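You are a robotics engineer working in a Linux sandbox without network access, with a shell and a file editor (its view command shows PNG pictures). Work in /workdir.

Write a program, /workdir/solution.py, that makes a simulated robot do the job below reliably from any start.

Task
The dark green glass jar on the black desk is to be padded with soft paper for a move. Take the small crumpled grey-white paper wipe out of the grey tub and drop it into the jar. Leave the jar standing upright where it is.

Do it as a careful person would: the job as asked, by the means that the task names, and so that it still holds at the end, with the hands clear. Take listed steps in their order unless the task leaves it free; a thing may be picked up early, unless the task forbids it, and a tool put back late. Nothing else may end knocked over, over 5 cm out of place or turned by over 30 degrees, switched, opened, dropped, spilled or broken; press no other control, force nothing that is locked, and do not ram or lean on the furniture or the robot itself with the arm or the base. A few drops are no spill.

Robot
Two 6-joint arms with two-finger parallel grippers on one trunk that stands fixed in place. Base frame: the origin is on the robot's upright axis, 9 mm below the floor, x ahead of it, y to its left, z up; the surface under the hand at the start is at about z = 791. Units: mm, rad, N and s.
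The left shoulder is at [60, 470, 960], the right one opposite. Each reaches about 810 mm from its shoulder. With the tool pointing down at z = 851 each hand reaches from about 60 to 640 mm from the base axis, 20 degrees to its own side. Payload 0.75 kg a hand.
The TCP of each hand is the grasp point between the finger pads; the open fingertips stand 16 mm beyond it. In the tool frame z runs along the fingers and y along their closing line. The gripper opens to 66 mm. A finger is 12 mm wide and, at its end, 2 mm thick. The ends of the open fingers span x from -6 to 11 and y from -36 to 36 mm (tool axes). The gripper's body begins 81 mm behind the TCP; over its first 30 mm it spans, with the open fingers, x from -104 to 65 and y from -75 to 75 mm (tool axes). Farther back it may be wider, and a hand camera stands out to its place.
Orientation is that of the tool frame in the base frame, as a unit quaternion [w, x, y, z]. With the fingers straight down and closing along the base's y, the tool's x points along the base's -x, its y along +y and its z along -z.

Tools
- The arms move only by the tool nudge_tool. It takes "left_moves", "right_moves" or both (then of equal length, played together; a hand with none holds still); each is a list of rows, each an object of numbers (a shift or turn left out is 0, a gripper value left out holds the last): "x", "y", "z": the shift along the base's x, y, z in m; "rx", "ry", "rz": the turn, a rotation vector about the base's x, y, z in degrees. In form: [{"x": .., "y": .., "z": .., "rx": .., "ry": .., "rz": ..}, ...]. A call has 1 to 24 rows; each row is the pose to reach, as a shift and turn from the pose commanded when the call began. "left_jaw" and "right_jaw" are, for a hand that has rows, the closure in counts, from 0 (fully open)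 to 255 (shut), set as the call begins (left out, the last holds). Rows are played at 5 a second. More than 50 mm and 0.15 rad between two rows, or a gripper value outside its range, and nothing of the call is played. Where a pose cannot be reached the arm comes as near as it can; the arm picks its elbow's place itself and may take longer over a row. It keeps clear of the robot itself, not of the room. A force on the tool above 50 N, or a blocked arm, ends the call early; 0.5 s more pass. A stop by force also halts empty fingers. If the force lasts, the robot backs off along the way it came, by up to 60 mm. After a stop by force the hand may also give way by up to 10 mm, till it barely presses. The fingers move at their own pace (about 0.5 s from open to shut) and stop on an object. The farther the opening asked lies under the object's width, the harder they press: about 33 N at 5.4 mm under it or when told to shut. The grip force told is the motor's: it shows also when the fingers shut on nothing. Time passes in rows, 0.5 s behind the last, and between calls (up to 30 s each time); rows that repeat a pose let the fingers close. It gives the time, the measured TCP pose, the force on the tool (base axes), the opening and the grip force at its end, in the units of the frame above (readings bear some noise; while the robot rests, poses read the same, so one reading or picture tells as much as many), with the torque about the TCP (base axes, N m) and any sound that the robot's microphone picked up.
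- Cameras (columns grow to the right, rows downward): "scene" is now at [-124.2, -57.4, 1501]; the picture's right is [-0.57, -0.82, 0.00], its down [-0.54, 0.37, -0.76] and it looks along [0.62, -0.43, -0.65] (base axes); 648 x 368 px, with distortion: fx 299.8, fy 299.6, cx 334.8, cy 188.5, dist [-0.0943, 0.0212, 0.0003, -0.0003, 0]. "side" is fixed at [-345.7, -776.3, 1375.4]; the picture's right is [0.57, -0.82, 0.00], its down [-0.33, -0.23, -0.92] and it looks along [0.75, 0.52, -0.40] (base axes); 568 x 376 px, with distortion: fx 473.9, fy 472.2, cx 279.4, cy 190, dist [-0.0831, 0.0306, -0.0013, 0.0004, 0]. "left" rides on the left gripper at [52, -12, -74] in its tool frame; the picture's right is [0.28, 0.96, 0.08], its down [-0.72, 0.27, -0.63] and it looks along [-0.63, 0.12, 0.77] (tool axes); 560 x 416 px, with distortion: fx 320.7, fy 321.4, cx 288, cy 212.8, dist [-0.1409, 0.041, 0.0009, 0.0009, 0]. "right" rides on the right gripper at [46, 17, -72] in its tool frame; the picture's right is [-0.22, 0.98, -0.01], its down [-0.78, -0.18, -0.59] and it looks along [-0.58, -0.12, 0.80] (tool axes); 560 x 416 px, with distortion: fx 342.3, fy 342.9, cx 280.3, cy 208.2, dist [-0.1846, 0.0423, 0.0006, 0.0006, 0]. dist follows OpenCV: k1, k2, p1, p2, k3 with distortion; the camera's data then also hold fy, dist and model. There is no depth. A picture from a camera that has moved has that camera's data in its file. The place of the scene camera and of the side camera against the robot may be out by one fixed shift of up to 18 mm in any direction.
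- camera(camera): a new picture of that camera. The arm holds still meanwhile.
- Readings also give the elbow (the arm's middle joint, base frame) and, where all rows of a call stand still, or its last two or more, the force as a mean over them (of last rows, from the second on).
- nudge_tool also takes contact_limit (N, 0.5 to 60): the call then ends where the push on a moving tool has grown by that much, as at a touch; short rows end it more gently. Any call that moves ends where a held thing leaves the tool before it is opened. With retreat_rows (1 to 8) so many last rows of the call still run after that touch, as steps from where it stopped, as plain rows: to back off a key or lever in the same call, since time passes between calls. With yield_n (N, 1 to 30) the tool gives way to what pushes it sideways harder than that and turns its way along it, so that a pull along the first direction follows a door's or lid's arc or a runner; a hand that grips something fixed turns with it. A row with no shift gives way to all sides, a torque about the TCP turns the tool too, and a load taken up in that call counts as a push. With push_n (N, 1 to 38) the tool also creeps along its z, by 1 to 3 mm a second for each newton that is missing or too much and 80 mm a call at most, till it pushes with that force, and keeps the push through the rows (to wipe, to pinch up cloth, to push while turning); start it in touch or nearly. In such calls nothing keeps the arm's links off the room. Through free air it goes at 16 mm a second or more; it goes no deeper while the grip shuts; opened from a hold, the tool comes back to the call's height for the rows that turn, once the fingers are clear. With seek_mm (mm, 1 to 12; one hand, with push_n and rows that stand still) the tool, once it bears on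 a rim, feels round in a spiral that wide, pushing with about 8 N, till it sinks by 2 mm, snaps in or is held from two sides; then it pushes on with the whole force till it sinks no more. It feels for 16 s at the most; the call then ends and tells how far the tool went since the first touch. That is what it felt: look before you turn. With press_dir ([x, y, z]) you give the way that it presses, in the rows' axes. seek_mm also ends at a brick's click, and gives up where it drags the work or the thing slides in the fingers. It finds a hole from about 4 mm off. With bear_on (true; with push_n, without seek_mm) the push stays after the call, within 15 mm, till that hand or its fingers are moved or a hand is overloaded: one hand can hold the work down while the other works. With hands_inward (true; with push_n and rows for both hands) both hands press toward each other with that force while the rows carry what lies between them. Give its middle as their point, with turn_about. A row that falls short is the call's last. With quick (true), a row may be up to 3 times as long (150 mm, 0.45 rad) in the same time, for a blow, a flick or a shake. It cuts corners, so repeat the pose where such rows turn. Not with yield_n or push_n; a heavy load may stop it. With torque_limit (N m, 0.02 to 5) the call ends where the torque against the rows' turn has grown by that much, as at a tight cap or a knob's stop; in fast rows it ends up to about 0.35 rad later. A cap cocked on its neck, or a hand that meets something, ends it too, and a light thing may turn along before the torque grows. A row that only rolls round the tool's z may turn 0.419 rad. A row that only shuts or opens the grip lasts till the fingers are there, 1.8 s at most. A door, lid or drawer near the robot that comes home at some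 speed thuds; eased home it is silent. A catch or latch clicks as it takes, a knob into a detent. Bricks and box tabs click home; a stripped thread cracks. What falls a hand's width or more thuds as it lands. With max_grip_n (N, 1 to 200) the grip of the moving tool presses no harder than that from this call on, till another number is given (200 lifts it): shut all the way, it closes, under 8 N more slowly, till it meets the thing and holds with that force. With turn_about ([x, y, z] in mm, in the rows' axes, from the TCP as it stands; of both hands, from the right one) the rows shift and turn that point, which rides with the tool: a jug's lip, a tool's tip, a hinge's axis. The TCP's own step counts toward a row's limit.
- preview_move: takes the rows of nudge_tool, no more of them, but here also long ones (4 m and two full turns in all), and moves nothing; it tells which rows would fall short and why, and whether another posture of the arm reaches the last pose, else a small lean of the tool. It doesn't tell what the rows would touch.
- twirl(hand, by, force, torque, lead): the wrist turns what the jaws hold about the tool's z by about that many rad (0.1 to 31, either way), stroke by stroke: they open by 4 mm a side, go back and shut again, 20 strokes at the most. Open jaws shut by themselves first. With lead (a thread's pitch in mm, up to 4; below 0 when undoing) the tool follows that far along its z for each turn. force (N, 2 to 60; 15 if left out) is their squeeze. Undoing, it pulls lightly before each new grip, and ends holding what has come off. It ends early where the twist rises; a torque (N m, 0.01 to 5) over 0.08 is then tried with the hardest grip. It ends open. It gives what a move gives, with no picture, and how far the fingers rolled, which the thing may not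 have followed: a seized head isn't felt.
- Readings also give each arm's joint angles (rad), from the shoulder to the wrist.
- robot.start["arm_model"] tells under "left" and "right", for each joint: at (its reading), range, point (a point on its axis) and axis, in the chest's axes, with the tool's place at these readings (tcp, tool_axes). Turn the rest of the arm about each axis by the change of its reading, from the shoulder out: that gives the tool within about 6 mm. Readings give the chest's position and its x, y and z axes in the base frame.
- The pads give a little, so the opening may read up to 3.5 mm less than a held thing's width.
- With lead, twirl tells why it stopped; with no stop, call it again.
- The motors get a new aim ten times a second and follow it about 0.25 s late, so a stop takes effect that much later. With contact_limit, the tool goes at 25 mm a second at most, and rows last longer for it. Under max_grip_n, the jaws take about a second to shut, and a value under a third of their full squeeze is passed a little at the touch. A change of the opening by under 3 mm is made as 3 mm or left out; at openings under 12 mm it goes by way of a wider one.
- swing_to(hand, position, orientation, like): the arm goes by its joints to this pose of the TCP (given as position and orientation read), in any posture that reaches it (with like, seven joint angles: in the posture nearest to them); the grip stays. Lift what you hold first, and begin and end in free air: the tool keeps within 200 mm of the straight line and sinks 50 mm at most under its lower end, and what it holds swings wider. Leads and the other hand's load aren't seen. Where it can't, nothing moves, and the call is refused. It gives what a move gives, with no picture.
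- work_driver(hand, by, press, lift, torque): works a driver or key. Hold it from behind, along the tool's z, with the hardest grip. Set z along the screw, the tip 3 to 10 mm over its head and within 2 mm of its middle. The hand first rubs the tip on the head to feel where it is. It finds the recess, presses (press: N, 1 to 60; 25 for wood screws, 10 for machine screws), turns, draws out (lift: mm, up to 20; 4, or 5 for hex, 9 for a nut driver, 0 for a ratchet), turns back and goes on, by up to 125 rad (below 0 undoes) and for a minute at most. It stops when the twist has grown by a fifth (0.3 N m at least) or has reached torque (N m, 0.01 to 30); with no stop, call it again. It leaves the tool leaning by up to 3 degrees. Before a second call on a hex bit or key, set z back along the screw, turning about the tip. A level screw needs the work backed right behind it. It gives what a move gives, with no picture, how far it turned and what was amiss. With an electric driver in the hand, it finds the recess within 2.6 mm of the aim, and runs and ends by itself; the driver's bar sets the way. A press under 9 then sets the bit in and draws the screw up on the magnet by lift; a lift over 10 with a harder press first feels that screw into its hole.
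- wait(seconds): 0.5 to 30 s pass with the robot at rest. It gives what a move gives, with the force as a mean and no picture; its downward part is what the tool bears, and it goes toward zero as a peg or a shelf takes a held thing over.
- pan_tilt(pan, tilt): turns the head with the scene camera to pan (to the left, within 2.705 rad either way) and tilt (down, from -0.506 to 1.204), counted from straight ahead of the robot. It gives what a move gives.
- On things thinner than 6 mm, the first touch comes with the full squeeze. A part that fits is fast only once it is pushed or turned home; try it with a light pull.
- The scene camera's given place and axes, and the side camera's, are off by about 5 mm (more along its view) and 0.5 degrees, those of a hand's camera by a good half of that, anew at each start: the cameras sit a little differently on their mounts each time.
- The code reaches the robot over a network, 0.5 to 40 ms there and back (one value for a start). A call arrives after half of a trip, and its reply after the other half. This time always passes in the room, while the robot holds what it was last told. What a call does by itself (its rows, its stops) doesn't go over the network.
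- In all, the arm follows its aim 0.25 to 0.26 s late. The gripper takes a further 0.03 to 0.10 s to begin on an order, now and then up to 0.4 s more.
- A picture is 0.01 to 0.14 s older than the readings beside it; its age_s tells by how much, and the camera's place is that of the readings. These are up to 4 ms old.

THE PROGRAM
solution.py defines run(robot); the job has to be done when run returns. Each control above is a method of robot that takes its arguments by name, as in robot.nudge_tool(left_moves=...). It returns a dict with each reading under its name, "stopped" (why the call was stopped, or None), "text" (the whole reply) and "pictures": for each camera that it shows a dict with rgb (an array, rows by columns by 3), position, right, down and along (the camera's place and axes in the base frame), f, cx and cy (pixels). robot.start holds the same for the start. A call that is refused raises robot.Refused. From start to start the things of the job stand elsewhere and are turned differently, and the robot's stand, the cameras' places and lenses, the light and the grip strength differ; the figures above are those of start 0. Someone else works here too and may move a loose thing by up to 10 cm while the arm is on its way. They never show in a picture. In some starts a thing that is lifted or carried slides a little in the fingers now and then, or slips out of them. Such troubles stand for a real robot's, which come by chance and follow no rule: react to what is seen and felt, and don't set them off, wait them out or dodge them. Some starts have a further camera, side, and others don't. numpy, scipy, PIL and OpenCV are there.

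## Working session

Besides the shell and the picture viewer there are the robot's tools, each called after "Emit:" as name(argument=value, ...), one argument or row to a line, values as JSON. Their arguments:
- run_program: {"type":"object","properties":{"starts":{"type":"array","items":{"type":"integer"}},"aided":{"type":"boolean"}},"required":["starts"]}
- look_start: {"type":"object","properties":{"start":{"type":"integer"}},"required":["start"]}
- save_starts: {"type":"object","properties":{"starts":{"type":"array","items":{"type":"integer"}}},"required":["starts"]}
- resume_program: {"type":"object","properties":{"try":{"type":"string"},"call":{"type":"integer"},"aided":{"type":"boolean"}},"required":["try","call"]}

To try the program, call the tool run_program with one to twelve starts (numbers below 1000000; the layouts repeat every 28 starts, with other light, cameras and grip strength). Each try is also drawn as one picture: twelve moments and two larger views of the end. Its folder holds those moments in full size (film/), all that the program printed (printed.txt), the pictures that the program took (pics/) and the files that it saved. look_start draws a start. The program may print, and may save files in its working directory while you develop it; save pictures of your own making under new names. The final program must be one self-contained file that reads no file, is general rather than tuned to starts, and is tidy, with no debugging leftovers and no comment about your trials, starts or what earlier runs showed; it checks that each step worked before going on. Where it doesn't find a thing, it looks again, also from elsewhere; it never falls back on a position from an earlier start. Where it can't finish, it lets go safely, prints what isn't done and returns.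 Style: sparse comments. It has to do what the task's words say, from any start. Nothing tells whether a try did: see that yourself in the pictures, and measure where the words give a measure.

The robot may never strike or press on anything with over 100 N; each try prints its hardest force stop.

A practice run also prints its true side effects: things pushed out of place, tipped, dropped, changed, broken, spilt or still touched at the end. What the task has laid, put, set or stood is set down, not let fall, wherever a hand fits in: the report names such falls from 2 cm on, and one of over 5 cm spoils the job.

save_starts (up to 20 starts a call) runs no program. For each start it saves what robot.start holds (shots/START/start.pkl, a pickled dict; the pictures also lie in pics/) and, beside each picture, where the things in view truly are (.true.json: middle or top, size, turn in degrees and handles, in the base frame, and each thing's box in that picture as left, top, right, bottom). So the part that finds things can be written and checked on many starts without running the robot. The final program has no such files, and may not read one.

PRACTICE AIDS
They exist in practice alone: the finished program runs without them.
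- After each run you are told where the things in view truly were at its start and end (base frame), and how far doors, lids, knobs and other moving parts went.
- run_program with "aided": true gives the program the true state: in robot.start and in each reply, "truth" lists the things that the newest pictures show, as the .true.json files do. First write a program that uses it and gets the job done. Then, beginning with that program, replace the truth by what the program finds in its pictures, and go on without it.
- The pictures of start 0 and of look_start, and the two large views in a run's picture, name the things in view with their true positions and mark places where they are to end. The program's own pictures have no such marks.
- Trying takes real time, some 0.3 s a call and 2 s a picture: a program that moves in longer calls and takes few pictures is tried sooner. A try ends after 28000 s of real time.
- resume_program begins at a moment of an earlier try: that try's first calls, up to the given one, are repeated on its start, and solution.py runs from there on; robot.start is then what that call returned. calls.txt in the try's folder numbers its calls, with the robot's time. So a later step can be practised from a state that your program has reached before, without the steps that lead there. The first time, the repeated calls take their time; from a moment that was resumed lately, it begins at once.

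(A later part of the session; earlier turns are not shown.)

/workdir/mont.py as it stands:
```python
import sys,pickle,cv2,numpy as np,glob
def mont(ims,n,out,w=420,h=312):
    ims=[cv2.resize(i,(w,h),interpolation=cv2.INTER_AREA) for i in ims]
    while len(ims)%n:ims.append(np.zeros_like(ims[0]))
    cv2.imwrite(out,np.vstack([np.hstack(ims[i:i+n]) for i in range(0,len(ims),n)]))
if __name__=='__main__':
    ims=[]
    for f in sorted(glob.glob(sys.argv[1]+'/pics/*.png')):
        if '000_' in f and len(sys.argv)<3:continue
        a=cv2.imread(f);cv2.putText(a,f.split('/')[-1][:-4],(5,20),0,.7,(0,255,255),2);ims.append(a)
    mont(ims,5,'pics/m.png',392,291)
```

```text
truly, parts that move: synthesizer high b key turns from 0 (shut) to 4 (open) degrees: -0 at the start, -0 to -0 on the way, -0 at the end; synthesizer high a sharp key turns from 0 (shut) to 4 (open) degrees: -0 at the start, -0 to -0 on the way, -0 at the end; synthesizer high a key turns from 0 (shut) to 4 (open) degrees: -0 at the start, -0 to -0 on the way, -0 at the end; modular synth power switch turns from 0 (shut) to 50 (open) degrees: -0 at the start, -0 to -0 on the way, -0 at the end; synthesizer volume knob turns from 0 (shut) to 270 (open) degrees: 0 at the start, 0 to 0 on the way, 0 at the end; synthesizer high g sharp key turns from 0 (shut) to 4 (open) degrees: -0 at the start, -0 to -0 on the way, -0 at the end; synthesizer high g key turns from 0 (shut) to 4 (open) degrees: -0 at the start, -0 to -0 on the way, -0 at the end; synthesizer tempo knob turns from 0 (shut) to 270 (open) degrees: 0 at the start, 0 to 0 on the way, 0 at the end
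at release [ 8.  2. 18.] 3.4
end [  3.   7. -92.]

start 7: the program ran to its end; ended at 42 s after 50 calls; force stops 0; side effects: none; picture: runs/004_start7/film.png
truly, at the start (base frame, mm): crumpled wipe middle [378.0, -33.0, 701.0]; pen jar middle [571.0, 211.0, 742.0], turned 165.0 degrees; grey parts tub middle [361.0, -61.0, 729.0], turned -87.0 degrees; modular synth power switch middle [602.0, 448.0, 1025.0], turned to -0.0 degrees (shut 0.0, open 50.0); orange patch cable source plug middle [545.0, 500.0, 1028.0], turned -88.0 degrees; synthesizer high b key middle [361.0, 460.0, 782.0], turned to -0.0 degrees (shut 0.0, open 4.0); synthesizer high a sharp key middle [401.0, 473.0, 791.0], turned to -0.0 degrees (shut 0.0, open 4.0); set list middle [365.0, 283.0, 686.0], its own corners [[224.0, 367.0, 685.0], [245.0, 171.0, 687.0], [506.0, 198.0, 685.0], [485.0, 394.0, 685.0]], 100% lying open; computer mouse middle [396.0, -259.0, 704.0], turned -76.0 degrees; synthesizer volume knob middle [469.0, 492.0, 828.0], turned to 0.0 degrees (shut 0.0, open 270.0); synthesizer high a key middle [360.0, 482.0, 782.0], turned to -0.0 degrees (shut 0.0, open 4.0); synthesizer tempo knob middle [518.0, 501.0, 868.0], turned to 0.0 degrees (shut 0.0, open 270.0); synthesizer high g sharp key middle [400.0, 495.0, 791.0], turned to -0.0 degrees (shut 0.0, open 4.0); synthesizer high g key middle [359.0, 505.0, 782.0], turned to -0.0 degrees (shut 0.0, open 4.0); coiled data cable middle [492.0, 121.0, 687.0]; synthesizer high f sharp key middle [399.0, 517.0, 791.0], turned to -0.0 degrees (shut 0.0, open 4.0)
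truly, at the end (base frame, mm): crumpled wipe middle [376.0, 128.0, 698.0]; pen jar middle [571.0, 211.0, 742.0], turned 165.0 degrees; set list middle [365.0, 283.0, 686.0], its own corners [[224.0, 367.0, 685.0], [245.0, 171.0, 687.0], [506.0, 198.0, 685.0], [486.0, 394.0, 685.0]], 100% lying open; coiled data cable middle [492.0, 120.0, 687.0]; synthesizer high b key middle [361.0, 460.0, 782.0], turned to -0.0 degrees (shut 0.0, open 4.0); drinking glass middle [569.0, 338.0, 743.0], turned -87.0 degrees; synthesizer high a sharp key middle [401.0, 473.0, 791.0], turned to -0.0 degrees (shut 0.0, open 4.0); synthesizer high a key middle [360.0, 482.0, 782.0], turned to -0.0 degrees (shut 0.0, open 4.0); synthesizer volume knob middle [469.0, 492.0, 828.0], turned to 0.0 degrees (shut 0.0, open 270.0); synthesizer high g sharp key middle [400.0, 495.0, 791.0], turned to -0.0 degrees (shut 0.0, open 4.0); grey parts tub middle [360.0, -61.0, 729.0], turned -87.0 degrees; synthesizer high g key middle [359.0, 505.0, 782.0], turned to -0.0 degrees (shut 0.0, open 4.0); synthesizer tempo knob middle [518.0, 501.0, 868.0], turned to 0.0 degrees (shut 0.0, open 270.0); synthesizer high f sharp key middle [399.0, 517.0, 791.0], turned to -0.0 degrees (shut 0.0, open 4.0); synthesizer high f key middle [358.0, 527.0, 782.0], turned to -0.0 degrees (shut 0.0, open 4.0); modular synth power switch middle [602.0, 448.0, 1025.0], turned to -0.0 degrees (shut 0.0, open 50.0)
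truly, parts that move: modular synth power switch turns from 0 (shut) to 50 (open) degrees: -0 at the start, -0 to -0 on the way, -0 at the end; synthesizer high b key turns from 0 (shut) to 4 (open) degrees: -0 at the start, -0 to -0 on the way, -0 at the end; synthesizer high a sharp key turns from 0 (shut) to 4 (open) degrees: -0 at the start, -0 to -0 on the way, -0 at the end; synthesizer volume knob turns from 0 (shut) to 270 (open) degrees: 0 at the start, 0 to 0 on the way, 0 at the end; synthesizer high a key turns from 0 (shut) to 4 (open) degrees: -0 at the start, -0 to -0 on the way, -0 at the end; synthesizer tempo knob turns from 0 (shut) to 270 (open) degrees: 0 at the start, 0 to 0 on the way, 0 at the end; synthesizer high g sharp key turns from 0 (shut) to 4 (open) degrees: -0 at the start, -0 to -0 on the way, -0 at the end; synthesizer high g key turns from 0 (shut) to 4 (open) degrees: -0 at the start, -0 to -0 on the way, -0 at the end
at release [-9. -6. 13.] 3.1
end [-193.  -84. -100.]

start 10: the program ran to its end; ended at 48 s after 55 calls; force stops 0; side effects: none; picture: runs/004_start10/film.png
truly, at the start (base frame, mm): crumpled wipe middle [434.0, -125.0, 708.0]; pen jar middle [635.0, 70.0, 748.0], turned -21.0 degrees; grey parts tub middle [414.0, -147.0, 739.0], turned -92.0 degrees; set list middle [432.0, 197.0, 693.0], its own corners [[296.0, 287.0, 692.0], [307.0, 91.0, 694.0], [569.0, 106.0, 692.0], [558.0, 302.0, 692.0]], 100% lying open; computer mouse middle [379.0, -419.0, 710.0], turned -91.0 degrees; synthesizer high b key middle [437.0, 373.0, 789.0], turned to -0.0 degrees (shut 0.0, open 4.0); synthesizer high a sharp key middle [477.0, 384.0, 798.0], turned to -0.0 degrees (shut 0.0, open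 4.0); note block middle [572.0, -375.0, 706.0], turned -44.0 degrees; synthesizer high a key middle [437.0, 396.0, 789.0], turned to -0.0 degrees (shut 0.0, open 4.0); coiled data cable middle [553.0, 29.0, 694.0]; synthesizer high g sharp key middle [477.0, 406.0, 798.0], turned to -0.0 degrees (shut 0.0, open 4.0); synthesizer high g key middle [437.0, 418.0, 789.0], turned to -0.0 degrees (shut 0.0, open 4.0); synthesizer volume knob middle [546.0, 400.0, 835.0], turned to 0.0 degrees (shut 0.0, open 270.0); synthesizer high f sharp key middle [478.0, 429.0, 798.0], turned to -0.0 degrees (shut 0.0, open 4.0); synthesizer tempo knob middle [596.0, 407.0, 874.0], turned to 0.0 degrees (shut 0.0, open 270.0); synthesizer high f key middle [438.0, 440.0, 789.0], turned to -0.0 degrees (shut 0.0, open 4.0)
truly, at the end (base frame, mm): crumpled wipe middle [627.0, 81.0, 715.0]; pen jar middle [635.0, 70.0, 748.0], turned -21.0 degrees; coiled data cable middle [553.0, 29.0, 694.0]; set list middle [432.0, 197.0, 693.0], its own corners [[296.0, 287.0, 692.0], [307.0, 91.0, 694.0], [569.0, 106.0, 692.0], [558.0, 302.0, 692.0]], 100% lying open; grey parts tub middle [413.0, -147.0, 739.0], turned -92.0 degrees; drinking glass middle [668.0, 229.0, 754.0], turned -52.0 degrees; synthesizer high b key middle [437.0, 373.0, 789.0], turned to -0.0 degrees (shut 0.0, open 4.0); synthesizer high a sharp key middle [477.0, 384.0, 798.0], turned to -0.0 degrees (shut 0.0, open 4.0); synthesizer high a key middle [437.0, 396.0, 789.0], turned to -0.0 degrees (shut 0.0, open 4.0); synthesizer volume knob middle [546.0, 400.0, 835.0], turned to 0.0 degrees (shut 0.0, open 270.0); synthesizer high g sharp key middle [477.0, 406.0, 798.0], turned to -0.0 degrees (shut 0.0, open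 4.0); synthesizer high g key middle [437.0, 418.0, 789.0], turned to -0.0 degrees (shut 0.0, open 4.0); synthesizer tempo knob middle [596.0, 407.0, 874.0], turned to 0.0 degrees (shut 0.0, open 270.0); synthesizer high f sharp key middle [478.0, 429.0, 798.0], turned to -0.0 degrees (shut 0.0, open 4.0); synthesizer high f key middle [438.0, 440.0, 789.0], turned to -0.0 degrees (shut 0.0, open 4.0); computer mouse middle [379.0, -419.0, 710.0], turned -91.0 degrees
truly, parts that move: synthesizer high b key turns from 0 (shut) to 4 (open) degrees: -0 at the start, -0 to -0 on the way, -0 at the end; synthesizer high a sharp key turns from 0 (shut) to 4 (open) degrees: -0 at the start, -0 to -0 on the way, -0 at the end; synthesizer high a key turns from 0 (shut) to 4 (open) degrees: -0 at the start, -0 to -0 on the way, -0 at the end; synthesizer high g sharp key turns from 0 (shut) to 4 (open) degrees: -0 at the start, -0 to -0 on the way, -0 at the end; synthesizer high g key turns from 0 (shut) to 4 (open) degrees: -0 at the start, -0 to -0 on the way, -0 at the end; synthesizer volume knob turns from 0 (shut) to 270 (open) degrees: 0 at the start, 0 to 0 on the way, 0 at the end; synthesizer high f sharp key turns from 0 (shut) to 4 (open) degrees: -0 at the start, -0 to -0 on the way, -0 at the end; synthesizer tempo knob turns from 0 (shut) to 270 (open) degrees: 0 at the start, 0 to 0 on the way, 0 at the end
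at release [ -9. -14.  21.] 1.8
end [ -8.  11. -90.]

start 15: the program ran to its end; ended at 46 s after 56 calls; force stops 0; side effects: none; picture: runs/004_start15/film.png
truly, at the start (base frame, mm): crumpled wipe middle [564.0, 38.0, 790.0]; pen jar middle [767.0, 273.0, 838.0], turned -170.0 degrees; grey parts tub middle [547.0, 7.0, 820.0], turned -85.0 degrees
truly, at the end (base frame, mm): crumpled wipe middle [770.0, 264.0, 799.0]; pen jar middle [767.0, 273.0, 838.0], turned -170.0 degrees; coiled data cable middle [680.0, 217.0, 777.0]; set list middle [527.0, 391.0, 775.0], its own corners [[364.0, 476.0, 774.0], [400.0, 258.0, 777.0], [691.0, 306.0, 775.0], [655.0, 524.0, 775.0]], 100% lying open; memory stick middle [703.0, 74.0, 779.0], turned -2.0 degrees; grey parts tub middle [547.0, 7.0, 820.0], turned -85.0 degrees; drinking glass middle [829.0, 436.0, 840.0], turned -43.0 degrees; synthesizer high b key middle [511.0, 589.0, 884.0], turned to -0.0 degrees (shut 0.0, open 4.0); synthesizer power switch middle [676.0, 605.0, 976.0], turned to -0.0 degrees (shut 0.0, open 50.0); synthesizer high a sharp key middle [555.0, 606.0, 894.0], turned to -0.0 degrees (shut 0.0, open 4.0); book middle [341.0, -428.0, 741.0], turned 4.0 degrees; synthesizer high a key middle [509.0, 614.0, 884.0], turned to -0.0 degrees (shut 0.0, open 4.0); synthesizer volume knob middle [630.0, 632.0, 935.0], turned to 0.0 degrees (shut 0.0, open 270.0); synthesizer high g sharp key middle [553.0, 631.0, 894.0], turned to -0.0 degrees (shut 0.0, open 4.0); book middle [335.0, -425.0, 705.0], turned 1.0 degrees; synthesizer tempo knob middle [685.0, 645.0, 979.0], turned to 0.0 degrees (shut 0.0, open 270.0)
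truly, parts that move: synthesizer high b key turns from 0 (shut) to 4 (open) degrees: -0 at the start, -0 to -0 on the way, -0 at the end; synthesizer power switch turns from 0 (shut) to 50 (open) degrees: -0 at the start, -0 to -0 on the way, -0 at the end; synthesizer high a sharp key turns from 0 (shut) to 4 (open) degrees: -0 at the start, -0 to -0 on the way, -0 at the end; synthesizer high a key turns from 0 (shut) to 4 (open) degrees: -0 at the start, -0 to -0 on the way, -0 at the end; synthesizer volume knob turns from 0 (shut) to 270 (open) degrees: 0 at the start, 0 to 0 on the way, 0 at the end; synthesizer high g sharp key turns from 0 (shut) to 4 (open) degrees: -0 at the start, -0 to -0 on the way, -0 at the end; synthesizer high g key turns from 0 (shut) to 4 (open) degrees: -0 at the start, -0 to -0 on the way, -0 at the end; synthesizer tempo knob turns from 0 (shut) to 270 (open) degrees: 0 at the start, 0 to 0 on the way, 0 at the end
at release [2. 3. 7.] 4.3
end [   3.   -9. -102.]

start 17: the program ran to its end; ended at 35 s after 32 calls; force stops 0; side effects: scrap is still touched; picture: runs/004_start17/film.png
truly, at the start (base frame, mm): crumpled wipe middle [435.0, 340.0, 701.0]; pen jar middle [450.0, 759.0, 744.0], turned 79.0 degrees; grey parts tub middle [441.0, 311.0, 727.0], turned -46.0 degrees; set list middle [214.0, 562.0, 689.0], its own corners [[55.0, 529.0, 688.0], [201.0, 400.0, 690.0], [373.0, 594.0, 689.0], [228.0, 723.0, 689.0]], 100% lying open; coiled data cable middle [415.0, 528.0, 690.0]; orange patch cable source plug middle [201.0, 840.0, 1026.0], turned -46.0 degrees; synthesizer high b key middle [93.0, 688.0, 784.0], turned to -0.0 degrees (shut 0.0, open 4.0); computer mouse middle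 [591.0, 106.0, 705.0], turned 10.0 degrees; synthesizer high a sharp key middle [114.0, 724.0, 793.0], turned to -0.0 degrees (shut 0.0, open 4.0); book middle [527.0, -105.0, 661.0], turned 46.0 degrees; synthesizer high a key middle [78.0, 704.0, 784.0], turned to -0.0 degrees (shut 0.0, open 4.0); synthesizer volume knob middle [151.0, 783.0, 829.0], turned to 0.0 degrees (shut 0.0, open 270.0)
truly, at the end (base frame, mm): crumpled wipe middle [366.0, 718.0, 842.0]; pen jar middle [450.0, 759.0, 744.0], turned 79.0 degrees; drinking glass middle [350.0, 762.0, 749.0], turned -42.0 degrees; synthesizer tempo knob middle [181.0, 823.0, 869.0], turned to 0.0 degrees (shut 0.0, open 270.0); synthesizer volume knob middle [151.0, 783.0, 829.0], turned to 0.0 degrees (shut 0.0, open 270.0); modular synth pan knob middle [340.0, 883.0, 1019.0], turned to 135.0 degrees (shut 0.0, open 270.0); synthesizer spread knob middle [150.0, 854.0, 869.0], turned to 270.0 degrees (shut 0.0, open 270.0); synthesizer high a sharp key middle [114.0, 724.0, 793.0], turned to -0.0 degrees (shut 0.0, open 4.0); coiled data cable middle [415.0, 528.0, 690.0]; orange patch cable source plug middle [201.0, 840.0, 1026.0], turned -46.0 degrees; modular synth volume knob middle [342.0, 921.0, 1019.0], turned to 0.0 degrees (shut 0.0, open 270.0); synthesizer high g sharp key middle [98.0, 740.0, 793.0], turned to -0.0 degrees (shut 0.0, open 4.0); set list middle [214.0, 562.0, 689.0], its own corners [[55.0, 529.0, 688.0], [201.0, 400.0, 690.0], [373.0, 594.0, 689.0], [228.0, 723.0, 689.0]], 100% lying open; green patch cable free plug middle [258.0, 897.0, 1026.0], turned -46.0 degrees; synthesizer release knob middle [110.0, 824.0, 829.0], turned to 0.0 degrees (shut 0.0, open 270.0); synthesizer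 high b key middle [93.0, 688.0, 784.0], turned to -0.0 degrees (shut 0.0, open 4.0)
truly, parts that move: synthesizer high b key turns from 0 (shut) to 4 (open) degrees: -0 at the start, -0 to -0 on the way, -0 at the end; synthesizer high a sharp key turns from 0 (shut) to 4 (open) degrees: -0 at the start, -0 to -0 on the way, -0 at the end; synthesizer high a key turns from 0 (shut) to 4 (open) degrees: -0 at the start, -0 to -0 on the way, -0 at the end; synthesizer volume knob turns from 0 (shut) to 270 (open) degrees: 0 at the start, 0 to 0 on the way, 0 at the end; synthesizer tempo knob turns from 0 (shut) to 270 (open) degrees: 0 at the start, 0 to 0 on the way, 0 at the end; synthesizer high g sharp key turns from 0 (shut) to 4 (open) degrees: -0 at the start, -0 to -0 on the way, -0 at the end; modular synth pan knob turns from 0 (shut) to 270 (open) degrees: 135 at the start, 135 to 135 on the way, 135 at the end; synthesizer high f sharp key turns from 0 (shut) to 4 (open) degrees: -0 at the start, -0 to -0 on the way, -0 at the end
the left arm was stopped in row 5 (left hand): the arm was blocked; the commanded pose is now the measured one

start 18: the program ran to its end; ended at 49 s after 58 calls; force stops 0; side effects: none; picture: runs/004_start18/film.png
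truly, at the start (base frame, mm): crumpled wipe middle [392.0, -165.0, 720.0]; pen jar middle [631.0, 110.0, 761.0], turned -26.0 degrees; grey parts tub middle [374.0, -187.0, 751.0], turned -97.0 degrees; synthesizer high b key middle [453.0, 335.0, 803.0], turned to -0.0 degrees (shut 0.0, open 4.0); synthesizer high a key middle [456.0, 357.0, 803.0], turned to -0.0 degrees (shut 0.0, open 4.0); synthesizer high a sharp key middle [495.0, 341.0, 812.0], turned to -0.0 degrees (shut 0.0, open 4.0); set list middle [430.0, 156.0, 705.0], its own corners [[302.0, 263.0, 704.0], [292.0, 63.0, 706.0], [558.0, 50.0, 705.0], [568.0, 250.0, 705.0]], 100% lying open; synthesizer high g key middle [458.0, 380.0, 803.0], turned to -0.0 degrees (shut 0.0, open 4.0); computer mouse middle [323.0, -411.0, 723.0], turned -38.0 degrees; synthesizer high g sharp key middle [498.0, 364.0, 812.0], turned to -0.0 degrees (shut 0.0, open 4.0); orange patch cable source plug middle [644.0, 346.0, 1051.0], turned -97.0 degrees; synthesizer power switch middle [602.0, 318.0, 886.0], turned to -0.0 degrees (shut 0.0, open 50.0)
truly, at the end (base frame, mm): crumpled wipe middle [621.0, 106.0, 727.0]; pen jar middle [631.0, 110.0, 761.0], turned -26.0 degrees; set list middle [430.0, 156.0, 705.0], its own corners [[302.0, 263.0, 704.0], [292.0, 63.0, 706.0], [558.0, 50.0, 705.0], [568.0, 250.0, 705.0]], 100% lying open; synthesizer high b key middle [453.0, 335.0, 803.0], turned to -0.0 degrees (shut 0.0, open 4.0); synthesizer high a sharp key middle [495.0, 341.0, 812.0], turned to -0.0 degrees (shut 0.0, open 4.0); synthesizer high a key middle [456.0, 357.0, 803.0], turned to -0.0 degrees (shut 0.0, open 4.0); synthesizer volume knob middle [566.0, 350.0, 849.0], turned to 0.0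 degrees (shut 0.0, open 270.0); synthesizer high g sharp key middle [498.0, 364.0, 812.0], turned to -0.0 degrees (shut 0.0, open 4.0); synthesizer high g key middle [458.0, 380.0, 803.0], turned to -0.0 degrees (shut 0.0, open 4.0); synthesizer high f sharp key middle [500.0, 386.0, 812.0], turned to -0.0 degrees (shut 0.0, open 4.0); synthesizer tempo knob middle [617.0, 352.0, 890.0], turned to 0.0 degrees (shut 0.0, open 270.0); coiled data cable middle [533.0, -26.0, 706.0]; synthesizer high f key middle [461.0, 402.0, 803.0], turned to -0.0 degrees (shut 0.0, open 4.0); synthesizer release knob middle [573.0, 409.0, 849.0], turned to 0.0 degrees (shut 0.0, open 270.0); synthesizer high e key middle [464.0, 425.0, 803.0], turned to -0.0 degrees (shut 0.0, open 4.0); synthesizer spread knob middle [623.0, 396.0, 890.0], turned to 270.0 degrees (shut 0.0, open 270.0)
truly, parts that move: synthesizer high b key turns from 0 (shut) to 4 (open) degrees: -0 at the start, -0 to -0 on the way, -0 at the end; synthesizer high a key turns from 0 (shut) to 4 (open) degrees: -0 at the start, -0 to -0 on the way, -0 at the end; synthesizer high a sharp key turns from 0 (shut) to 4 (open) degrees: -0 at the start, -0 to -0 on the way, -0 at the end; synthesizer high g key turns from 0 (shut) to 4 (open) degrees: -0 at the start, -0 to -0 on the way, -0 at the end; synthesizer high g sharp key turns from 0 (shut) to 4 (open) degrees: -0 at the start, -0 to -0 on the way, -0 at the end; synthesizer power switch turns from 0 (shut) to 50 (open) degrees: -0 at the start, -0 to -0 on the way, -0 at the end; synthesizer volume knob turns from 0 (shut) to 270 (open) degrees: 0 at the start, 0 to 0 on the way, 0 at the end; synthesizer high f sharp key turns from 0 (shut) to 4 (open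) degrees: -0 at the start, -0 to -0 on the way, -0 at the end
at release [-3.  9.  6.] 1.2
end [-10.  -4. -92.]

start 20: the program ran to its end; ended at 42 s after 53 calls; force stops 0; side effects: none; picture: runs/004_start20/film.png
truly, at the start (base frame, mm): crumpled wipe middle [454.0, -549.0, 794.0]; pen jar middle [690.0, -278.0, 843.0], turned 60.0 degrees; synthesizer low e key middle [547.0, 464.0, 890.0], turned to -0.0 degrees (shut 0.0, open 4.0); synthesizer low f key middle [545.0, 439.0, 890.0], turned to -0.0 degrees (shut 0.0, open 4.0); synthesizer low d key middle [550.0, 490.0, 890.0], turned to -0.0 degrees (shut 0.0, open 4.0); synthesizer low g key middle [543.0, 414.0, 890.0], turned to -0.0 degrees (shut 0.0, open 4.0); synthesizer low c key middle [552.0, 515.0, 890.0], turned to -0.0 degrees (shut 0.0, open 4.0); synthesizer low a key middle [540.0, 389.0, 890.0], turned to -0.0 degrees (shut 0.0, open 4.0); synthesizer low b key middle [538.0, 363.0, 890.0], turned to -0.0 degrees (shut 0.0, open 4.0); synthesizer low d sharp key middle [594.0, 473.0, 900.0], turned to -0.0 degrees (shut 0.0, open 4.0); synthesizer low f sharp key middle [590.0, 422.0, 900.0], turned to -0.0 degrees (shut 0.0, open 4.0); synthesizer low c sharp key middle [597.0, 498.0, 900.0], turned to -0.0 degrees (shut 0.0, open 4.0); synthesizer mid c key middle [536.0, 338.0, 890.0], turned to -0.0 degrees (shut 0.0, open 4.0); synthesizer low g sharp key middle [587.0, 397.0, 900.0], turned to -0.0 degrees (shut 0.0, open 4.0); synthesizer mod wheel middle [566.0, 573.0, 888.0], turned to 0.0 degrees (shut 0.0, open 70.0); synthesizer low a sharp key middle [585.0, 372.0, 900.0], turned to -0.0 degrees (shut 0.0, open 4.0)
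truly, at the end (base frame, mm): crumpled wipe middle [690.0, -276.0, 805.0]; pen jar middle [690.0, -278.0, 843.0], turned 60.0 degrees; set list middle [484.0, -191.0, 780.0], its own corners [[337.0, -75.0, 779.0], [332.0, -299.0, 781.0], [631.0, -306.0, 779.0], [636.0, -82.0, 779.0]], 100% lying open; synthesizer low e key middle [547.0, 464.0, 890.0], turned to -0.0 degrees (shut 0.0, open 4.0); synthesizer low f key middle [545.0, 439.0, 890.0], turned to -0.0 degrees (shut 0.0, open 4.0); synthesizer low d key middle [550.0, 490.0, 890.0], turned to -0.0 degrees (shut 0.0, open 4.0); synthesizer low g key middle [543.0, 414.0, 890.0], turned to -0.0 degrees (shut 0.0, open 4.0); synthesizer low c key middle [552.0, 515.0, 890.0], turned to -0.0 degrees (shut 0.0, open 4.0); synthesizer low a key middle [540.0, 389.0, 890.0], turned to -0.0 degrees (shut 0.0, open 4.0); coiled data cable middle [544.0, -385.0, 781.0]; synthesizer low b key middle [538.0, 363.0, 890.0], turned to -0.0 degrees (shut 0.0, open 4.0); synthesizer low d sharp key middle [594.0, 473.0, 900.0], turned to -0.0 degrees (shut 0.0, open 4.0); synthesizer low f sharp key middle [590.0, 422.0, 900.0], turned to -0.0 degrees (shut 0.0, open 4.0); synthesizer low c sharp key middle [597.0, 498.0, 900.0], turned to -0.0 degrees (shut 0.0, open 4.0); synthesizer mid c key middle [536.0, 338.0, 890.0], turned to -0.0 degrees (shut 0.0, open 4.0); synthesizer low g sharp key middle [587.0, 397.0, 900.0], turned to -0.0 degrees (shut 0.0, open 4.0)
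truly, parts that move: synthesizer low e key turns from 0 (shut) to 4 (open) degrees: -0 at the start, -0 to -0 on the way, -0 at the end; synthesizer low f key turns from 0 (shut) to 4 (open) degrees: -0 at the start, -0 to -0 on the way, -0 at the end; synthesizer low d key turns from 0 (shut) to 4 (open) degrees: -0 at the start, -0 to -0 on the way, -0 at the end; synthesizer low g key turns from 0 (shut) to 4 (open) degrees: -0 at the start, -0 to -0 on the way, -0 at the end; synthesizer low c key turns from 0 (shut) to 4 (open) degrees: -0 at the start, -0 to -0 on the way, -0 at the end; synthesizer low a key turns from 0 (shut) to 4 (open) degrees: -0 at the start, -0 to -0 on the way, -0 at the end; synthesizer low b key turns from 0 (shut) to 4 (open) degrees: -0 at the start, -0 to -0 on the way, -0 at the end; synthesizer low d sharp key turns from 0 (shut) to 4 (open) degrees: -0 at the start, -0 to -0 on the way, -0 at the end
at release [-1.  6. 20.] 4.1
end [   0.    2. -102.]

start 23: the program ran to its end; ended at 46 s after 55 calls; force stops 0; side effects: none; picture: runs/004_start23/film.png
truly, at the start (base frame, mm): crumpled wipe middle [108.0, -947.0, 791.0]; pen jar middle [580.0, -894.0, 840.0], turned -31.0 degrees; bedside lamp middle [522.0, 722.0, 954.0], turned -40.0 degrees; electric guitar low-e peg middle [753.0, 348.0, 1059.0], turned to 165.6 degrees (shut 0.0, open 360.0); set list middle [335.0, -669.0, 777.0], its own corners [[280.0, -492.0, 776.0], [149.0, -672.0, 779.0], [390.0, -846.0, 777.0], [520.0, -666.0, 777.0]], 100% lying open; grey parts tub middle [75.0, -956.0, 821.0], turned -130.0 degrees; coiled data cable middle [345.0, -901.0, 779.0]; bedside lamp light switch middle [501.0, 698.0, 763.0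], turned to 50.0 degrees (shut 0.0, open 50.0); balled sock middle [376.0, 681.0, 728.0]; synthesizer high b key middle [465.0, -517.0, 886.0], turned to -0.0 degrees (shut 0.0, open 4.0)
truly, at the end (base frame, mm): crumpled wipe middle [530.0, -794.0, 802.0]; pen jar middle [580.0, -894.0, 840.0], turned -31.0 degrees; drinking glass middle [542.0, -800.0, 841.0], turned -125.0 degrees; synthesizer volume knob middle [580.0, -571.0, 938.0], turned to 0.0 degrees (shut 0.0, open 270.0); synthesizer tempo knob middle [629.0, -601.0, 983.0], turned to 0.0 degrees (shut 0.0, open 270.0); set list middle [335.0, -669.0, 777.0], its own corners [[280.0, -492.0, 776.0], [149.0, -672.0, 779.0], [390.0, -846.0, 777.0], [520.0, -666.0, 777.0]], 100% lying open; synthesizer high a sharp key middle [508.0, -536.0, 896.0], turned to -0.0 degrees (shut 0.0, open 4.0); coiled data cable middle [345.0, -901.0, 779.0]; synthesizer high b key middle [465.0, -517.0, 886.0], turned to -0.0 degrees (shut 0.0, open 4.0); bedside lamp middle [522.0, 722.0, 954.0], turned -40.0 degrees; synthesizer high g sharp key middle [524.0, -517.0, 896.0], turned to -0.0 degrees (shut 0.0, open 4.0); synthesizer high a key middle [481.0, -497.0, 886.0], turned to -0.0 degrees (shut 0.0, open 4.0); orange patch cable source plug middle [650.0, -623.0, 1163.0], turned -130.0 degrees; synthesizer spread knob middle [661.0, -562.0, 983.0], turned to 270.0 degrees (shut 0.0, open 270.0); synthesizer high f sharp key middle [540.0, -497.0, 896.0], turned to -0.0 degrees (shut 0.0, open 4.0); modular synth pan knob middle [716.0, -776.0, 1155.0], turned to 135.0 degrees (shut 0.0, open 270.0)
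truly, parts that move: electric guitar low-e peg turns from 0 (shut) to 360 (open) degrees: 165.6 at the start, 165.6 to 165.6 on the way, 165.6 at the end; bedside lamp light switch turns from 0 (shut) to 50 (open) degrees: 50 at the start, 50 to 50 on the way, 50 at the end; synthesizer high b key turns from 0 (shut) to 4 (open) degrees: -0 at the start, -0 to -0 on the way, -0 at the end; synthesizer volume knob turns from 0 (shut) to 270 (open) degrees: 0 at the start, 0 to 0 on the way, 0 at the end; synthesizer tempo knob turns from 0 (shut) to 270 (open) degrees: 0 at the start, 0 to 0 on the way, 0 at the end; synthesizer high a sharp key turns from 0 (shut) to 4 (open) degrees: -0 at the start, -0 to -0 on the way, -0 at the end; synthesizer high g sharp key turns from 0 (shut) to 4 (open) degrees: -0 at the start, -0 to -0 on the way, -0 at the end; synthesizer high a key turns from 0 (shut) to 4 (open) degrees: -0 at the start, -0 to -0 on the way, -0 at the end
at release [ 5.  2. 16.] 2.3
end [ -50.  100. -102.]

start 25: the program ran to its end; ended at 47 s after 49 calls; force stops 0; side effects: none; picture: runs/004_start25/film.png
truly, at the start (base frame, mm): crumpled wipe middle [381.0, -143.0, 719.0]; pen jar middle [606.0, 2.0, 763.0], turned 180.0 degrees; set list middle [416.0, 179.0, 706.0], its own corners [[287.0, 286.0, 706.0], [277.0, 85.0, 708.0], [545.0, 73.0, 706.0], [554.0, 274.0, 706.0]], 100% lying open; synthesizer high b key middle [439.0, 359.0, 805.0], turned to -0.0 degrees (shut 0.0, open 4.0); synthesizer high a sharp key middle [481.0, 365.0, 814.0], turned to -0.0 degrees (shut 0.0, open 4.0); synthesizer high a key middle [441.0, 381.0, 805.0], turned to -0.0 degrees (shut 0.0, open 4.0); grey parts tub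 middle [361.0, -166.0, 746.0], turned -97.0 degrees; synthesizer high g sharp key middle [483.0, 388.0, 814.0], turned to -0.0 degrees (shut 0.0, open 4.0); synthesizer high g key middle [444.0, 404.0, 805.0], turned to -0.0 degrees (shut 0.0, open 4.0); synthesizer volume knob middle [552.0, 375.0, 852.0], turned to 0.0 degrees (shut 0.0, open 270.0); coiled data cable middle [519.0, -4.0, 708.0]; synthesizer high f sharp key middle [486.0, 411.0, 814.0], turned to -0.0 degrees (shut 0.0, open 4.0); computer mouse middle [372.0, -377.0, 724.0], turned -131.0 degrees; synthesizer high f key middle [446.0, 427.0, 805.0], turned to -0.0 degrees (shut 0.0, open 4.0); synthesizer tempo knob middle [604.0, 376.0, 892.0], turned to 0.0 degrees (shut 0.0, open 270.0); orange patch cable source plug middle [631.0, 370.0, 1055.0], turned -97.0 degrees
truly, at the end (base frame, mm): crumpled wipe middle [618.0, -1.0, 730.0]; pen jar middle [606.0, 2.0, 763.0], turned 180.0 degrees; coiled data cable middle [519.0, -4.0, 708.0]; set list middle [416.0, 179.0, 706.0], its own corners [[287.0, 286.0, 706.0], [277.0, 85.0, 708.0], [545.0, 73.0, 706.0], [554.0, 274.0, 706.0]], 100% lying open; grey parts tub middle [359.0, -162.0, 746.0], turned -96.0 degrees; drinking glass middle [666.0, 155.0, 766.0], turned -122.0 degrees; synthesizer high b key middle [439.0, 359.0, 805.0], turned to -0.0 degrees (shut 0.0, open 4.0); synthesizer high a sharp key middle [481.0, 365.0, 814.0], turned to -0.0 degrees (shut 0.0, open 4.0); synthesizer high a key middle [441.0, 381.0, 805.0], turned to -0.0 degrees (shut 0.0, open 4.0); synthesizer volume knob middle [552.0, 375.0, 852.0], turned to 0.0 degrees (shut 0.0, open 270.0); synthesizer high g sharp key middle [483.0, 388.0, 814.0], turned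 to -0.0 degrees (shut 0.0, open 4.0); computer mouse middle [372.0, -377.0, 724.0], turned -131.0 degrees; synthesizer high g key middle [444.0, 404.0, 805.0], turned to -0.0 degrees (shut 0.0, open 4.0); synthesizer tempo knob middle [604.0, 376.0, 892.0], turned to 0.0 degrees (shut 0.0, open 270.0); synthesizer high f sharp key middle [486.0, 411.0, 814.0], turned to -0.0 degrees (shut 0.0, open 4.0); modular synth power switch middle [680.0, 310.0, 1052.0], turned to -0.0 degrees (shut 0.0, open 50.0)
truly, parts that move: synthesizer high b key turns from 0 (shut) to 4 (open) degrees: -0 at the start, -0 to -0 on the way, -0 at the end; synthesizer high a sharp key turns from 0 (shut) to 4 (open) degrees: -0 at the start, -0 to -0 on the way, -0 at the end; synthesizer high a key turns from 0 (shut) to 4 (open) degrees: -0 at the start, -0 to -0 on the way, -0 at the end; synthesizer high g sharp key turns from 0 (shut) to 4 (open) degrees: -0 at the start, -0 to -0 on the way, -0 at the end; synthesizer high g key turns from 0 (shut) to 4 (open) degrees: -0 at the start, -0 to -0 on the way, -0 at the end; synthesizer volume knob turns from 0 (shut) to 270 (open) degrees: 0 at the start, 0 to 0 on the way, 0 at the end; synthesizer high f sharp key turns from 0 (shut) to 4 (open) degrees: -0 at the start, -0 to -0 on the way, -0 at the end; synthesizer high f key turns from 0 (shut) to 4 (open) degrees: -0 at the start, -0 to -0 on the way, -0 at the end
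at release [14.  7. 19.] 7.3
end [ 12.  -3. -91.]

start 26: the program ran to its end; ended at 34 s after 35 calls; force stops 0; side effects: scrap is still touched; picture: runs/004_start26/film.png
truly, at the start (base frame, mm): crumpled wipe middle [379.0, -137.0, 784.0]; pen jar middle [640.0, 170.0, 831.0], turned 103.0 degrees; grey parts tub middle [359.0, -167.0, 815.0], turned -90.0 degrees; set list middle [373.0, 211.0, 770.0], its own corners [[220.0, 309.0, 769.0], [237.0, 92.0, 771.0], [526.0, 114.0, 769.0], [509.0, 330.0, 769.0]], 100% lying open; synthesizer high b key middle [374.0, 407.0, 876.0], turned to -0.0 degrees (shut 0.0, open 4.0); synthesizer high a key middle [374.0, 431.0, 876.0], turned to -0.0 degrees (shut 0.0, open 4.0); synthesizer high a sharp key middle [419.0, 419.0, 886.0], turned to -0.0 degrees (shut 0.0, open 4.0); coiled data cable middle [508.0, 28.0, 771.0]; synthesizer high g key middle [374.0, 456.0, 876.0], turned to -0.0 degrees (shut 0.0, open 4.0); synthesizer high g sharp key middle [418.0, 444.0, 886.0], turned to -0.0 degrees (shut 0.0, open 4.0); synthesizer power switch middle [537.0, 409.0, 967.0], turned to -0.0 degrees (shut 0.0, open 50.0); synthesizer volume knob middle [494.0, 438.0, 927.0], turned to 0.0 degrees (shut 0.0, open 270.0); computer mouse middle [330.0, -384.0, 788.0], turned -99.0 degrees; synthesizer high f sharp key middle [418.0, 469.0, 886.0], turned to -0.0 degrees (shut 0.0, open 4.0); synthesizer high f key middle [374.0, 481.0, 876.0], turned to -0.0 degrees (shut 0.0, open 4.0)
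truly, at the end (base frame, mm): crumpled wipe middle [575.0, 216.0, 943.0]; pen jar middle [640.0, 170.0, 831.0], turned 103.0 degrees; drinking glass middle [675.0, 263.0, 837.0], turned -85.0 degrees; synthesizer power switch middle [537.0, 409.0, 967.0], turned to -0.0 degrees (shut 0.0, open 50.0); synthesizer tempo knob middle [549.0, 447.0, 971.0], turned to 0.0 degrees (shut 0.0, open 270.0); synthesizer volume knob middle [494.0, 438.0, 927.0], turned to 0.0 degrees (shut 0.0, open 270.0); modular synth power switch middle [640.0, 385.0, 1144.0], turned to -0.0 degrees (shut 0.0, open 50.0); synthesizer high a sharp key middle [419.0, 419.0, 886.0], turned to -0.0 degrees (shut 0.0, open 4.0); set list middle [373.0, 211.0, 770.0], its own corners [[220.0, 309.0, 769.0], [237.0, 92.0, 771.0], [526.0, 114.0, 769.0], [509.0, 330.0, 769.0]], 100% lying open; synthesizer spread knob middle [549.0, 496.0, 971.0], turned to 270.0 degrees (shut 0.0, open 270.0); coiled data cable middle [508.0, 28.0, 771.0]; modular synth pan knob middle [724.0, 371.0, 1139.0], turned to 135.0 degrees (shut 0.0, open 270.0); synthesizer high g sharp key middle [418.0, 444.0, 886.0], turned to -0.0 degrees (shut 0.0, open 4.0); synthesizer high b key middle [374.0, 407.0, 876.0], turned to -0.0 degrees (shut 0.0, open 4.0); orange patch cable source plug middle [579.0, 444.0, 1147.0], turned -90.0 degrees; synthesizer release knob middle [494.0, 503.0, 927.0], turned to 0.0 degrees (shut 0.0, open 270.0)
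truly, parts that move: synthesizer high b key turns from 0 (shut) to 4 (open) degrees: -0 at the start, -0 to -0 on the way, -0 at the end; synthesizer high a key turns from 0 (shut) to 4 (open) degrees: -0 at the start, -0 to -0 on the way, -0 at the end; synthesizer high a sharp key turns from 0 (shut) to 4 (open) degrees: -0 at the start, -0 to -0 on the way, -0 at the end; synthesizer high g key turns from 0 (shut) to 4 (open) degrees: -0 at the start, -0 to -0 on the way, -0 at the end; synthesizer high g sharp key turns from 0 (shut) to 4 (open) degrees: -0 at the start, -0 to -0 on the way, -0 at the end; synthesizer power switch turns from 0 (shut) to 50 (open) degrees: -0 at the start, -0 to -0 on the way, -0 at the end; synthesizer volume knob turns from 0 (shut) to 270 (open) degrees: 0 at the start, 0 to 0 on the way, 0 at the end; synthesizer high f sharp key turns from 0 (shut) to 4 (open) degrees: -0 at the start, -0 to -0 on the way, -0 at the end
the left arm was stopped in row 3 (left hand): the arm was blocked; the commanded pose is now the measured one
```

```bash
cd /workdir; for s in 7 23; do echo == $s; grep -v "^  mv" runs/004_start$s/out.txt | sed -n '12,$p' | grep -v scene| sed 's/\] \[[^]]*\] in hand/]/' | cut -c1-90; done; for s in 17 26 2; do echo == $s;  sed -n '/^rel/,$p' runs/004_start$s/out.txt | head -6| cut -c1-130; done; echo; grep -A7 "^h0" runs/004_start2/out.txt | cut -c1-130;  for s in 2 4 5 7 10 15 17 18 20 23 25 26; do echo $s $(grep -E "^(w3|h0|h1|j0|j3) (left|right)" runs/004_start$s/out.txt | sed 's/.*in hand//'); done
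python3 - <<'E'
import pickle,cv2
from mont import mont
ims=[]
for s,tags in[(17,['j0']),(26,['j1']),(7,['j3','d0','d1']),(23,['j3','d0','d1','d2']),(2,['h1'])]:
    L=pickle.load(open(f'runs/004_start{s}/log.pkl','rb'))
    if s in(17,26):print(s,L[-1][2]['left_joint angles'],L[-1][2]['left_contact_force'],L[-1][2]['left_torque'],L[-1][2]['left_position'])
    for n,k,o in L:
        if n[-2:] in tags and k['camera']!='scene':
            a=o['pictures'][k['camera']]['rgb'][...,::-1].copy();cv2.putText(a,f'{s} {n[-2:]}',(5,400),0,1,(0,255,255),2);ims.append(a)
mont(ims,5,'pics/m.png',336,250)
E
```

```text
== 7
w3 left [378. -33. 701.] [ 6.  -0.6 12. ] 66.0
h0 left [376. -33. 701.] [ 7.4 -2.3 11.7] 3.1
h1 left [337.  24. 849.] [ 8.  -2.8 12.8] 3.1
rel 29.78971600177085
j0 left [415. 198. 855.] [15.2 -4.8  8. ] 3.1
j1 left [475. 202. 840.] [14.5 -5.9  7.6] 3.1
j2 left [548. 206. 830.] [13.7 -5.9  7.9] 3.1
j3 left [562. 205. 811.] [14.  -5.9  7.6] 3.1
d0 left [566. 211. 798.] [20.6 -0.4 19.5] 36.0
d1 left [477. 222. 834.] [20.5 13.6 18.6] 66.0
d2 left [460. 220. 844.] [15.8 15.4 22.2] 66.0
== 23
w3 right [ 108. -947.  791.] [ 2.7  0.6 13.1] 66.1
h0 right [ 105. -946.  792.] [ 4.9 -1.5 12.7] 2.6
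h1 right [  99. -882.  954.] [ 5.7 -2.4 13.8] 2.3
rel 33.39273908456375
j0 right [ 474. -804.  955.] [ 5.5  5.2 13.7] 2.3
j1 right [ 547. -812.  941.] [ 5.9  5.6 12.9] 2.3
j2 right [ 578. -880.  942.] [ 4.9  4.8 12.4] 2.3
j3 right [ 585. -892.  920.] [ 5.1  5.1 12.6] 2.3
d0 right [ 593. -890.  915.] [ 7.8 13.3 17.1] 36.2
d1 right [ 539. -828.  947.] [13.1 30.3 17.5] 66.1
d2 right [ 530. -794.  802.] [ 61.6  42.  167.6] 66.1
== 17
rel 16.706041681718233
  mv [342.1 654.8 865. ] err [ 3.8 -2.6  3.1] F 12 [-0.84, 0.03, 0.0, 2.68, 2.25, 0.62, -2.73] [] False 33.4
j0 left [358. 656. 857.] [450. 759. 800.] in hand [ 1.6  0.8 16.8] 7.3
== 26
rel 28.21578652365745
  mv [490. 170. 959.] err [-2.  -2.6  8. ] F 16 [0.59, 0.2, 0.0, 1.83, 0.22, 0.36, -0.27] [] False 31.5
j0 left [495. 171. 953.] [640. 170. 894.] in hand [ 7.4  7.3 12.2] 3.5
  mv [566.9 229.2 948.4] err [ -8.1 -15.   12.2] F 28 [0.39, 0.32, 0.0, 1.68, 0.6, 0.44, -0.78] [] False 33.2
j1 left [567. 220. 948.] [640. 170. 894.] in hand [ 7.3  9.9 10.4] 3.5
== 2
rel 39.17428159509682
  mv [450.6 134.9 950. ] err [-0.2 -0.4  8.3] F 19 [0.95, 0.34, 0.0, 1.65, -0.88, 0.92, 1.48] [] False 33.9
j0 left [456. 137. 952.] [600. 148. 885.] in hand [0.4 1.9 8.6] 5.4
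  mv [506.3 139.8 939.4] err [-0.3 -0.2  4.6] F 18 [0.85, 0.45, 0.0, 1.53, -0.88, 0.85, 1.43] [] False 35.0
j1 left [511. 142. 938.] [600. 148. 885.] in hand [0.7 1.9 7.9] 5.4
  mv [581.  146.3 934.4] err [-0.2  1.3 -2.9] F 20 [0.73, 0.62, 0.0, 1.28, -0.8, 0.82, 1.24] [] False 36.7

h0 left [ 403. -114.  776.] [600. 148. 885.] in hand [2.9 1.9 7.3] 5.4
  mv [ 391.9 -101.7  858. ] err [ -1.4  -1.  -12.2] F 32 [1.05, 0.92, 0.0, 0.9, -0.01, 0.82, 0.01] [] False 29.4
  mv [365.9 -56.8 945. ] err [ 4.2 -3.3  5.3] F 25 [1.04, 0.61, 0.0, 1.12, -0.0, 0.9, -0.0] [] False 30.7
h1 left [373. -60. 943.] [600. 148. 885.] in hand [2.4 2.5 7. ] 5.4
h1 scene [373. -59. 943.] [600. 148. 885.] in hand [3.1 3.  6.6] 5.4
rel 39.17428159509682
  mv [450.6 134.9 950. ] err [-0.2 -0.4  8.3] F 19 [0.95, 0.34, 0.0, 1.65, -0.88, 0.92, 1.48] [] False 33.9
j0 left [456. 137. 952.] [600. 148. 885.] in hand [0.4 1.9 8.6] 5.4
2 [ 1.8 -0.4 9.5] 65.9 [2.9 1.9 7.3] 5.4 [2.4 2.5 7. ] 5.4 [0.4 1.9 8.6] 5.4 [1. 1.6 7.8] 5.4
4 [ 6.8 -0.2 13.1] 65.9 [ 8.4 3.2 12.8] 2.6 [ 8.6 2. 11.9] 2.6 [15. 2.6 15.7] 2.6 [13.4 3.6 16. ] 2.6
5 [ 6.4 -0.1 14.5] 66.0 [ 6. 0.9 13.9] 3.4 [ 6.6 2.6 14.4] 3.4 [-3.9 2.8 15.2] 3.4 [-2. 3.1 15.6] 3.4
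7 [ 6. -0.6 12. ] 66.0 [ 7.4 -2.3 11.7] 3.1 [ 8. -2.8 12.8] 3.1 [15.2 -4.8 8. ] 3.1 [14. -5.9 7.6] 3.1
10 [ 7.2 0.7 13.9] 65.9 [ 8.5 -15.4 12.5] 2.2 [ 8.7 -13.3 13.3] 2.2 [ 11.8 -17.2 3.3] 1.8 [ 9.2 -14.6 3.3] 1.8
15 [ 4.5 -0.9 14.2] 65.9 [ 7. 1.9 14.7] 4.3 [ 6.2 1.7 15.5] 4.3 [ 5.6 2.8 16.2] 4.3 [ 7. 2.7 16.2] 4.3
17 [ 3.6 -1.3 16. ] 65.9 [ 3.8 0.2 15.1] 7.3 [ 3.4 0.9 16.1] 7.3 [ 1.6 0.8 16.8] 7.3
18 [ 8.4 -1.5 13.2] 66.0 [10.1 7.9 11.4] 1.2 [10.1 8.1 11.7] 1.2 [13.3 7.5 15.7] 1.2 [13.9 7.9 15.5] 1.2
20 [ 4.3 -0.5 12.5] 65.9 [ 5.4 -0.2 11.9] 4.1 [ 5. -1.6 13.3] 4.1 [ 4.4 5.7 10.2] 4.1 [4.6 5.2 9.8] 4.1
23 [ 2.7 0.6 13.1] 66.1 [ 4.9 -1.5 12.7] 2.6 [ 5.7 -2.4 13.8] 2.3 [ 5.5 5.2 13.7] 2.3 [ 5.1 5.1 12.6] 2.3
25 [ 7.1 -1.5 15.3] 66.1 [ 6. 8.9 14.2] 7.6 [ 6.8 9.8 14.5] 7.3 [-9.5 11.3 18.6] 7.3 [-3.2 10.3 18.3] 7.3
26 [ 5.5 -1.2 12.9] 65.9 [ 7.1 3.6 12.5] 3.5 [ 7.7 -0.5 12.5] 3.5 [ 7.4 7.3 12.2] 3.5
17 [-0.986, 0.208, 0.0, 2.496, 2.058, 0.674, -2.651] [3.9, 6.7, -3.0] [0.03, 0.25, -0.03] [354.2, 714.9, 853.3]
26 [0.391, 0.351, 0.0, 1.655, 0.6, 0.435, -0.778] [10.8, -3.8, 0.4] [-0.05, 0.39, -0.1] [565.4, 210.2, 956.2]
```

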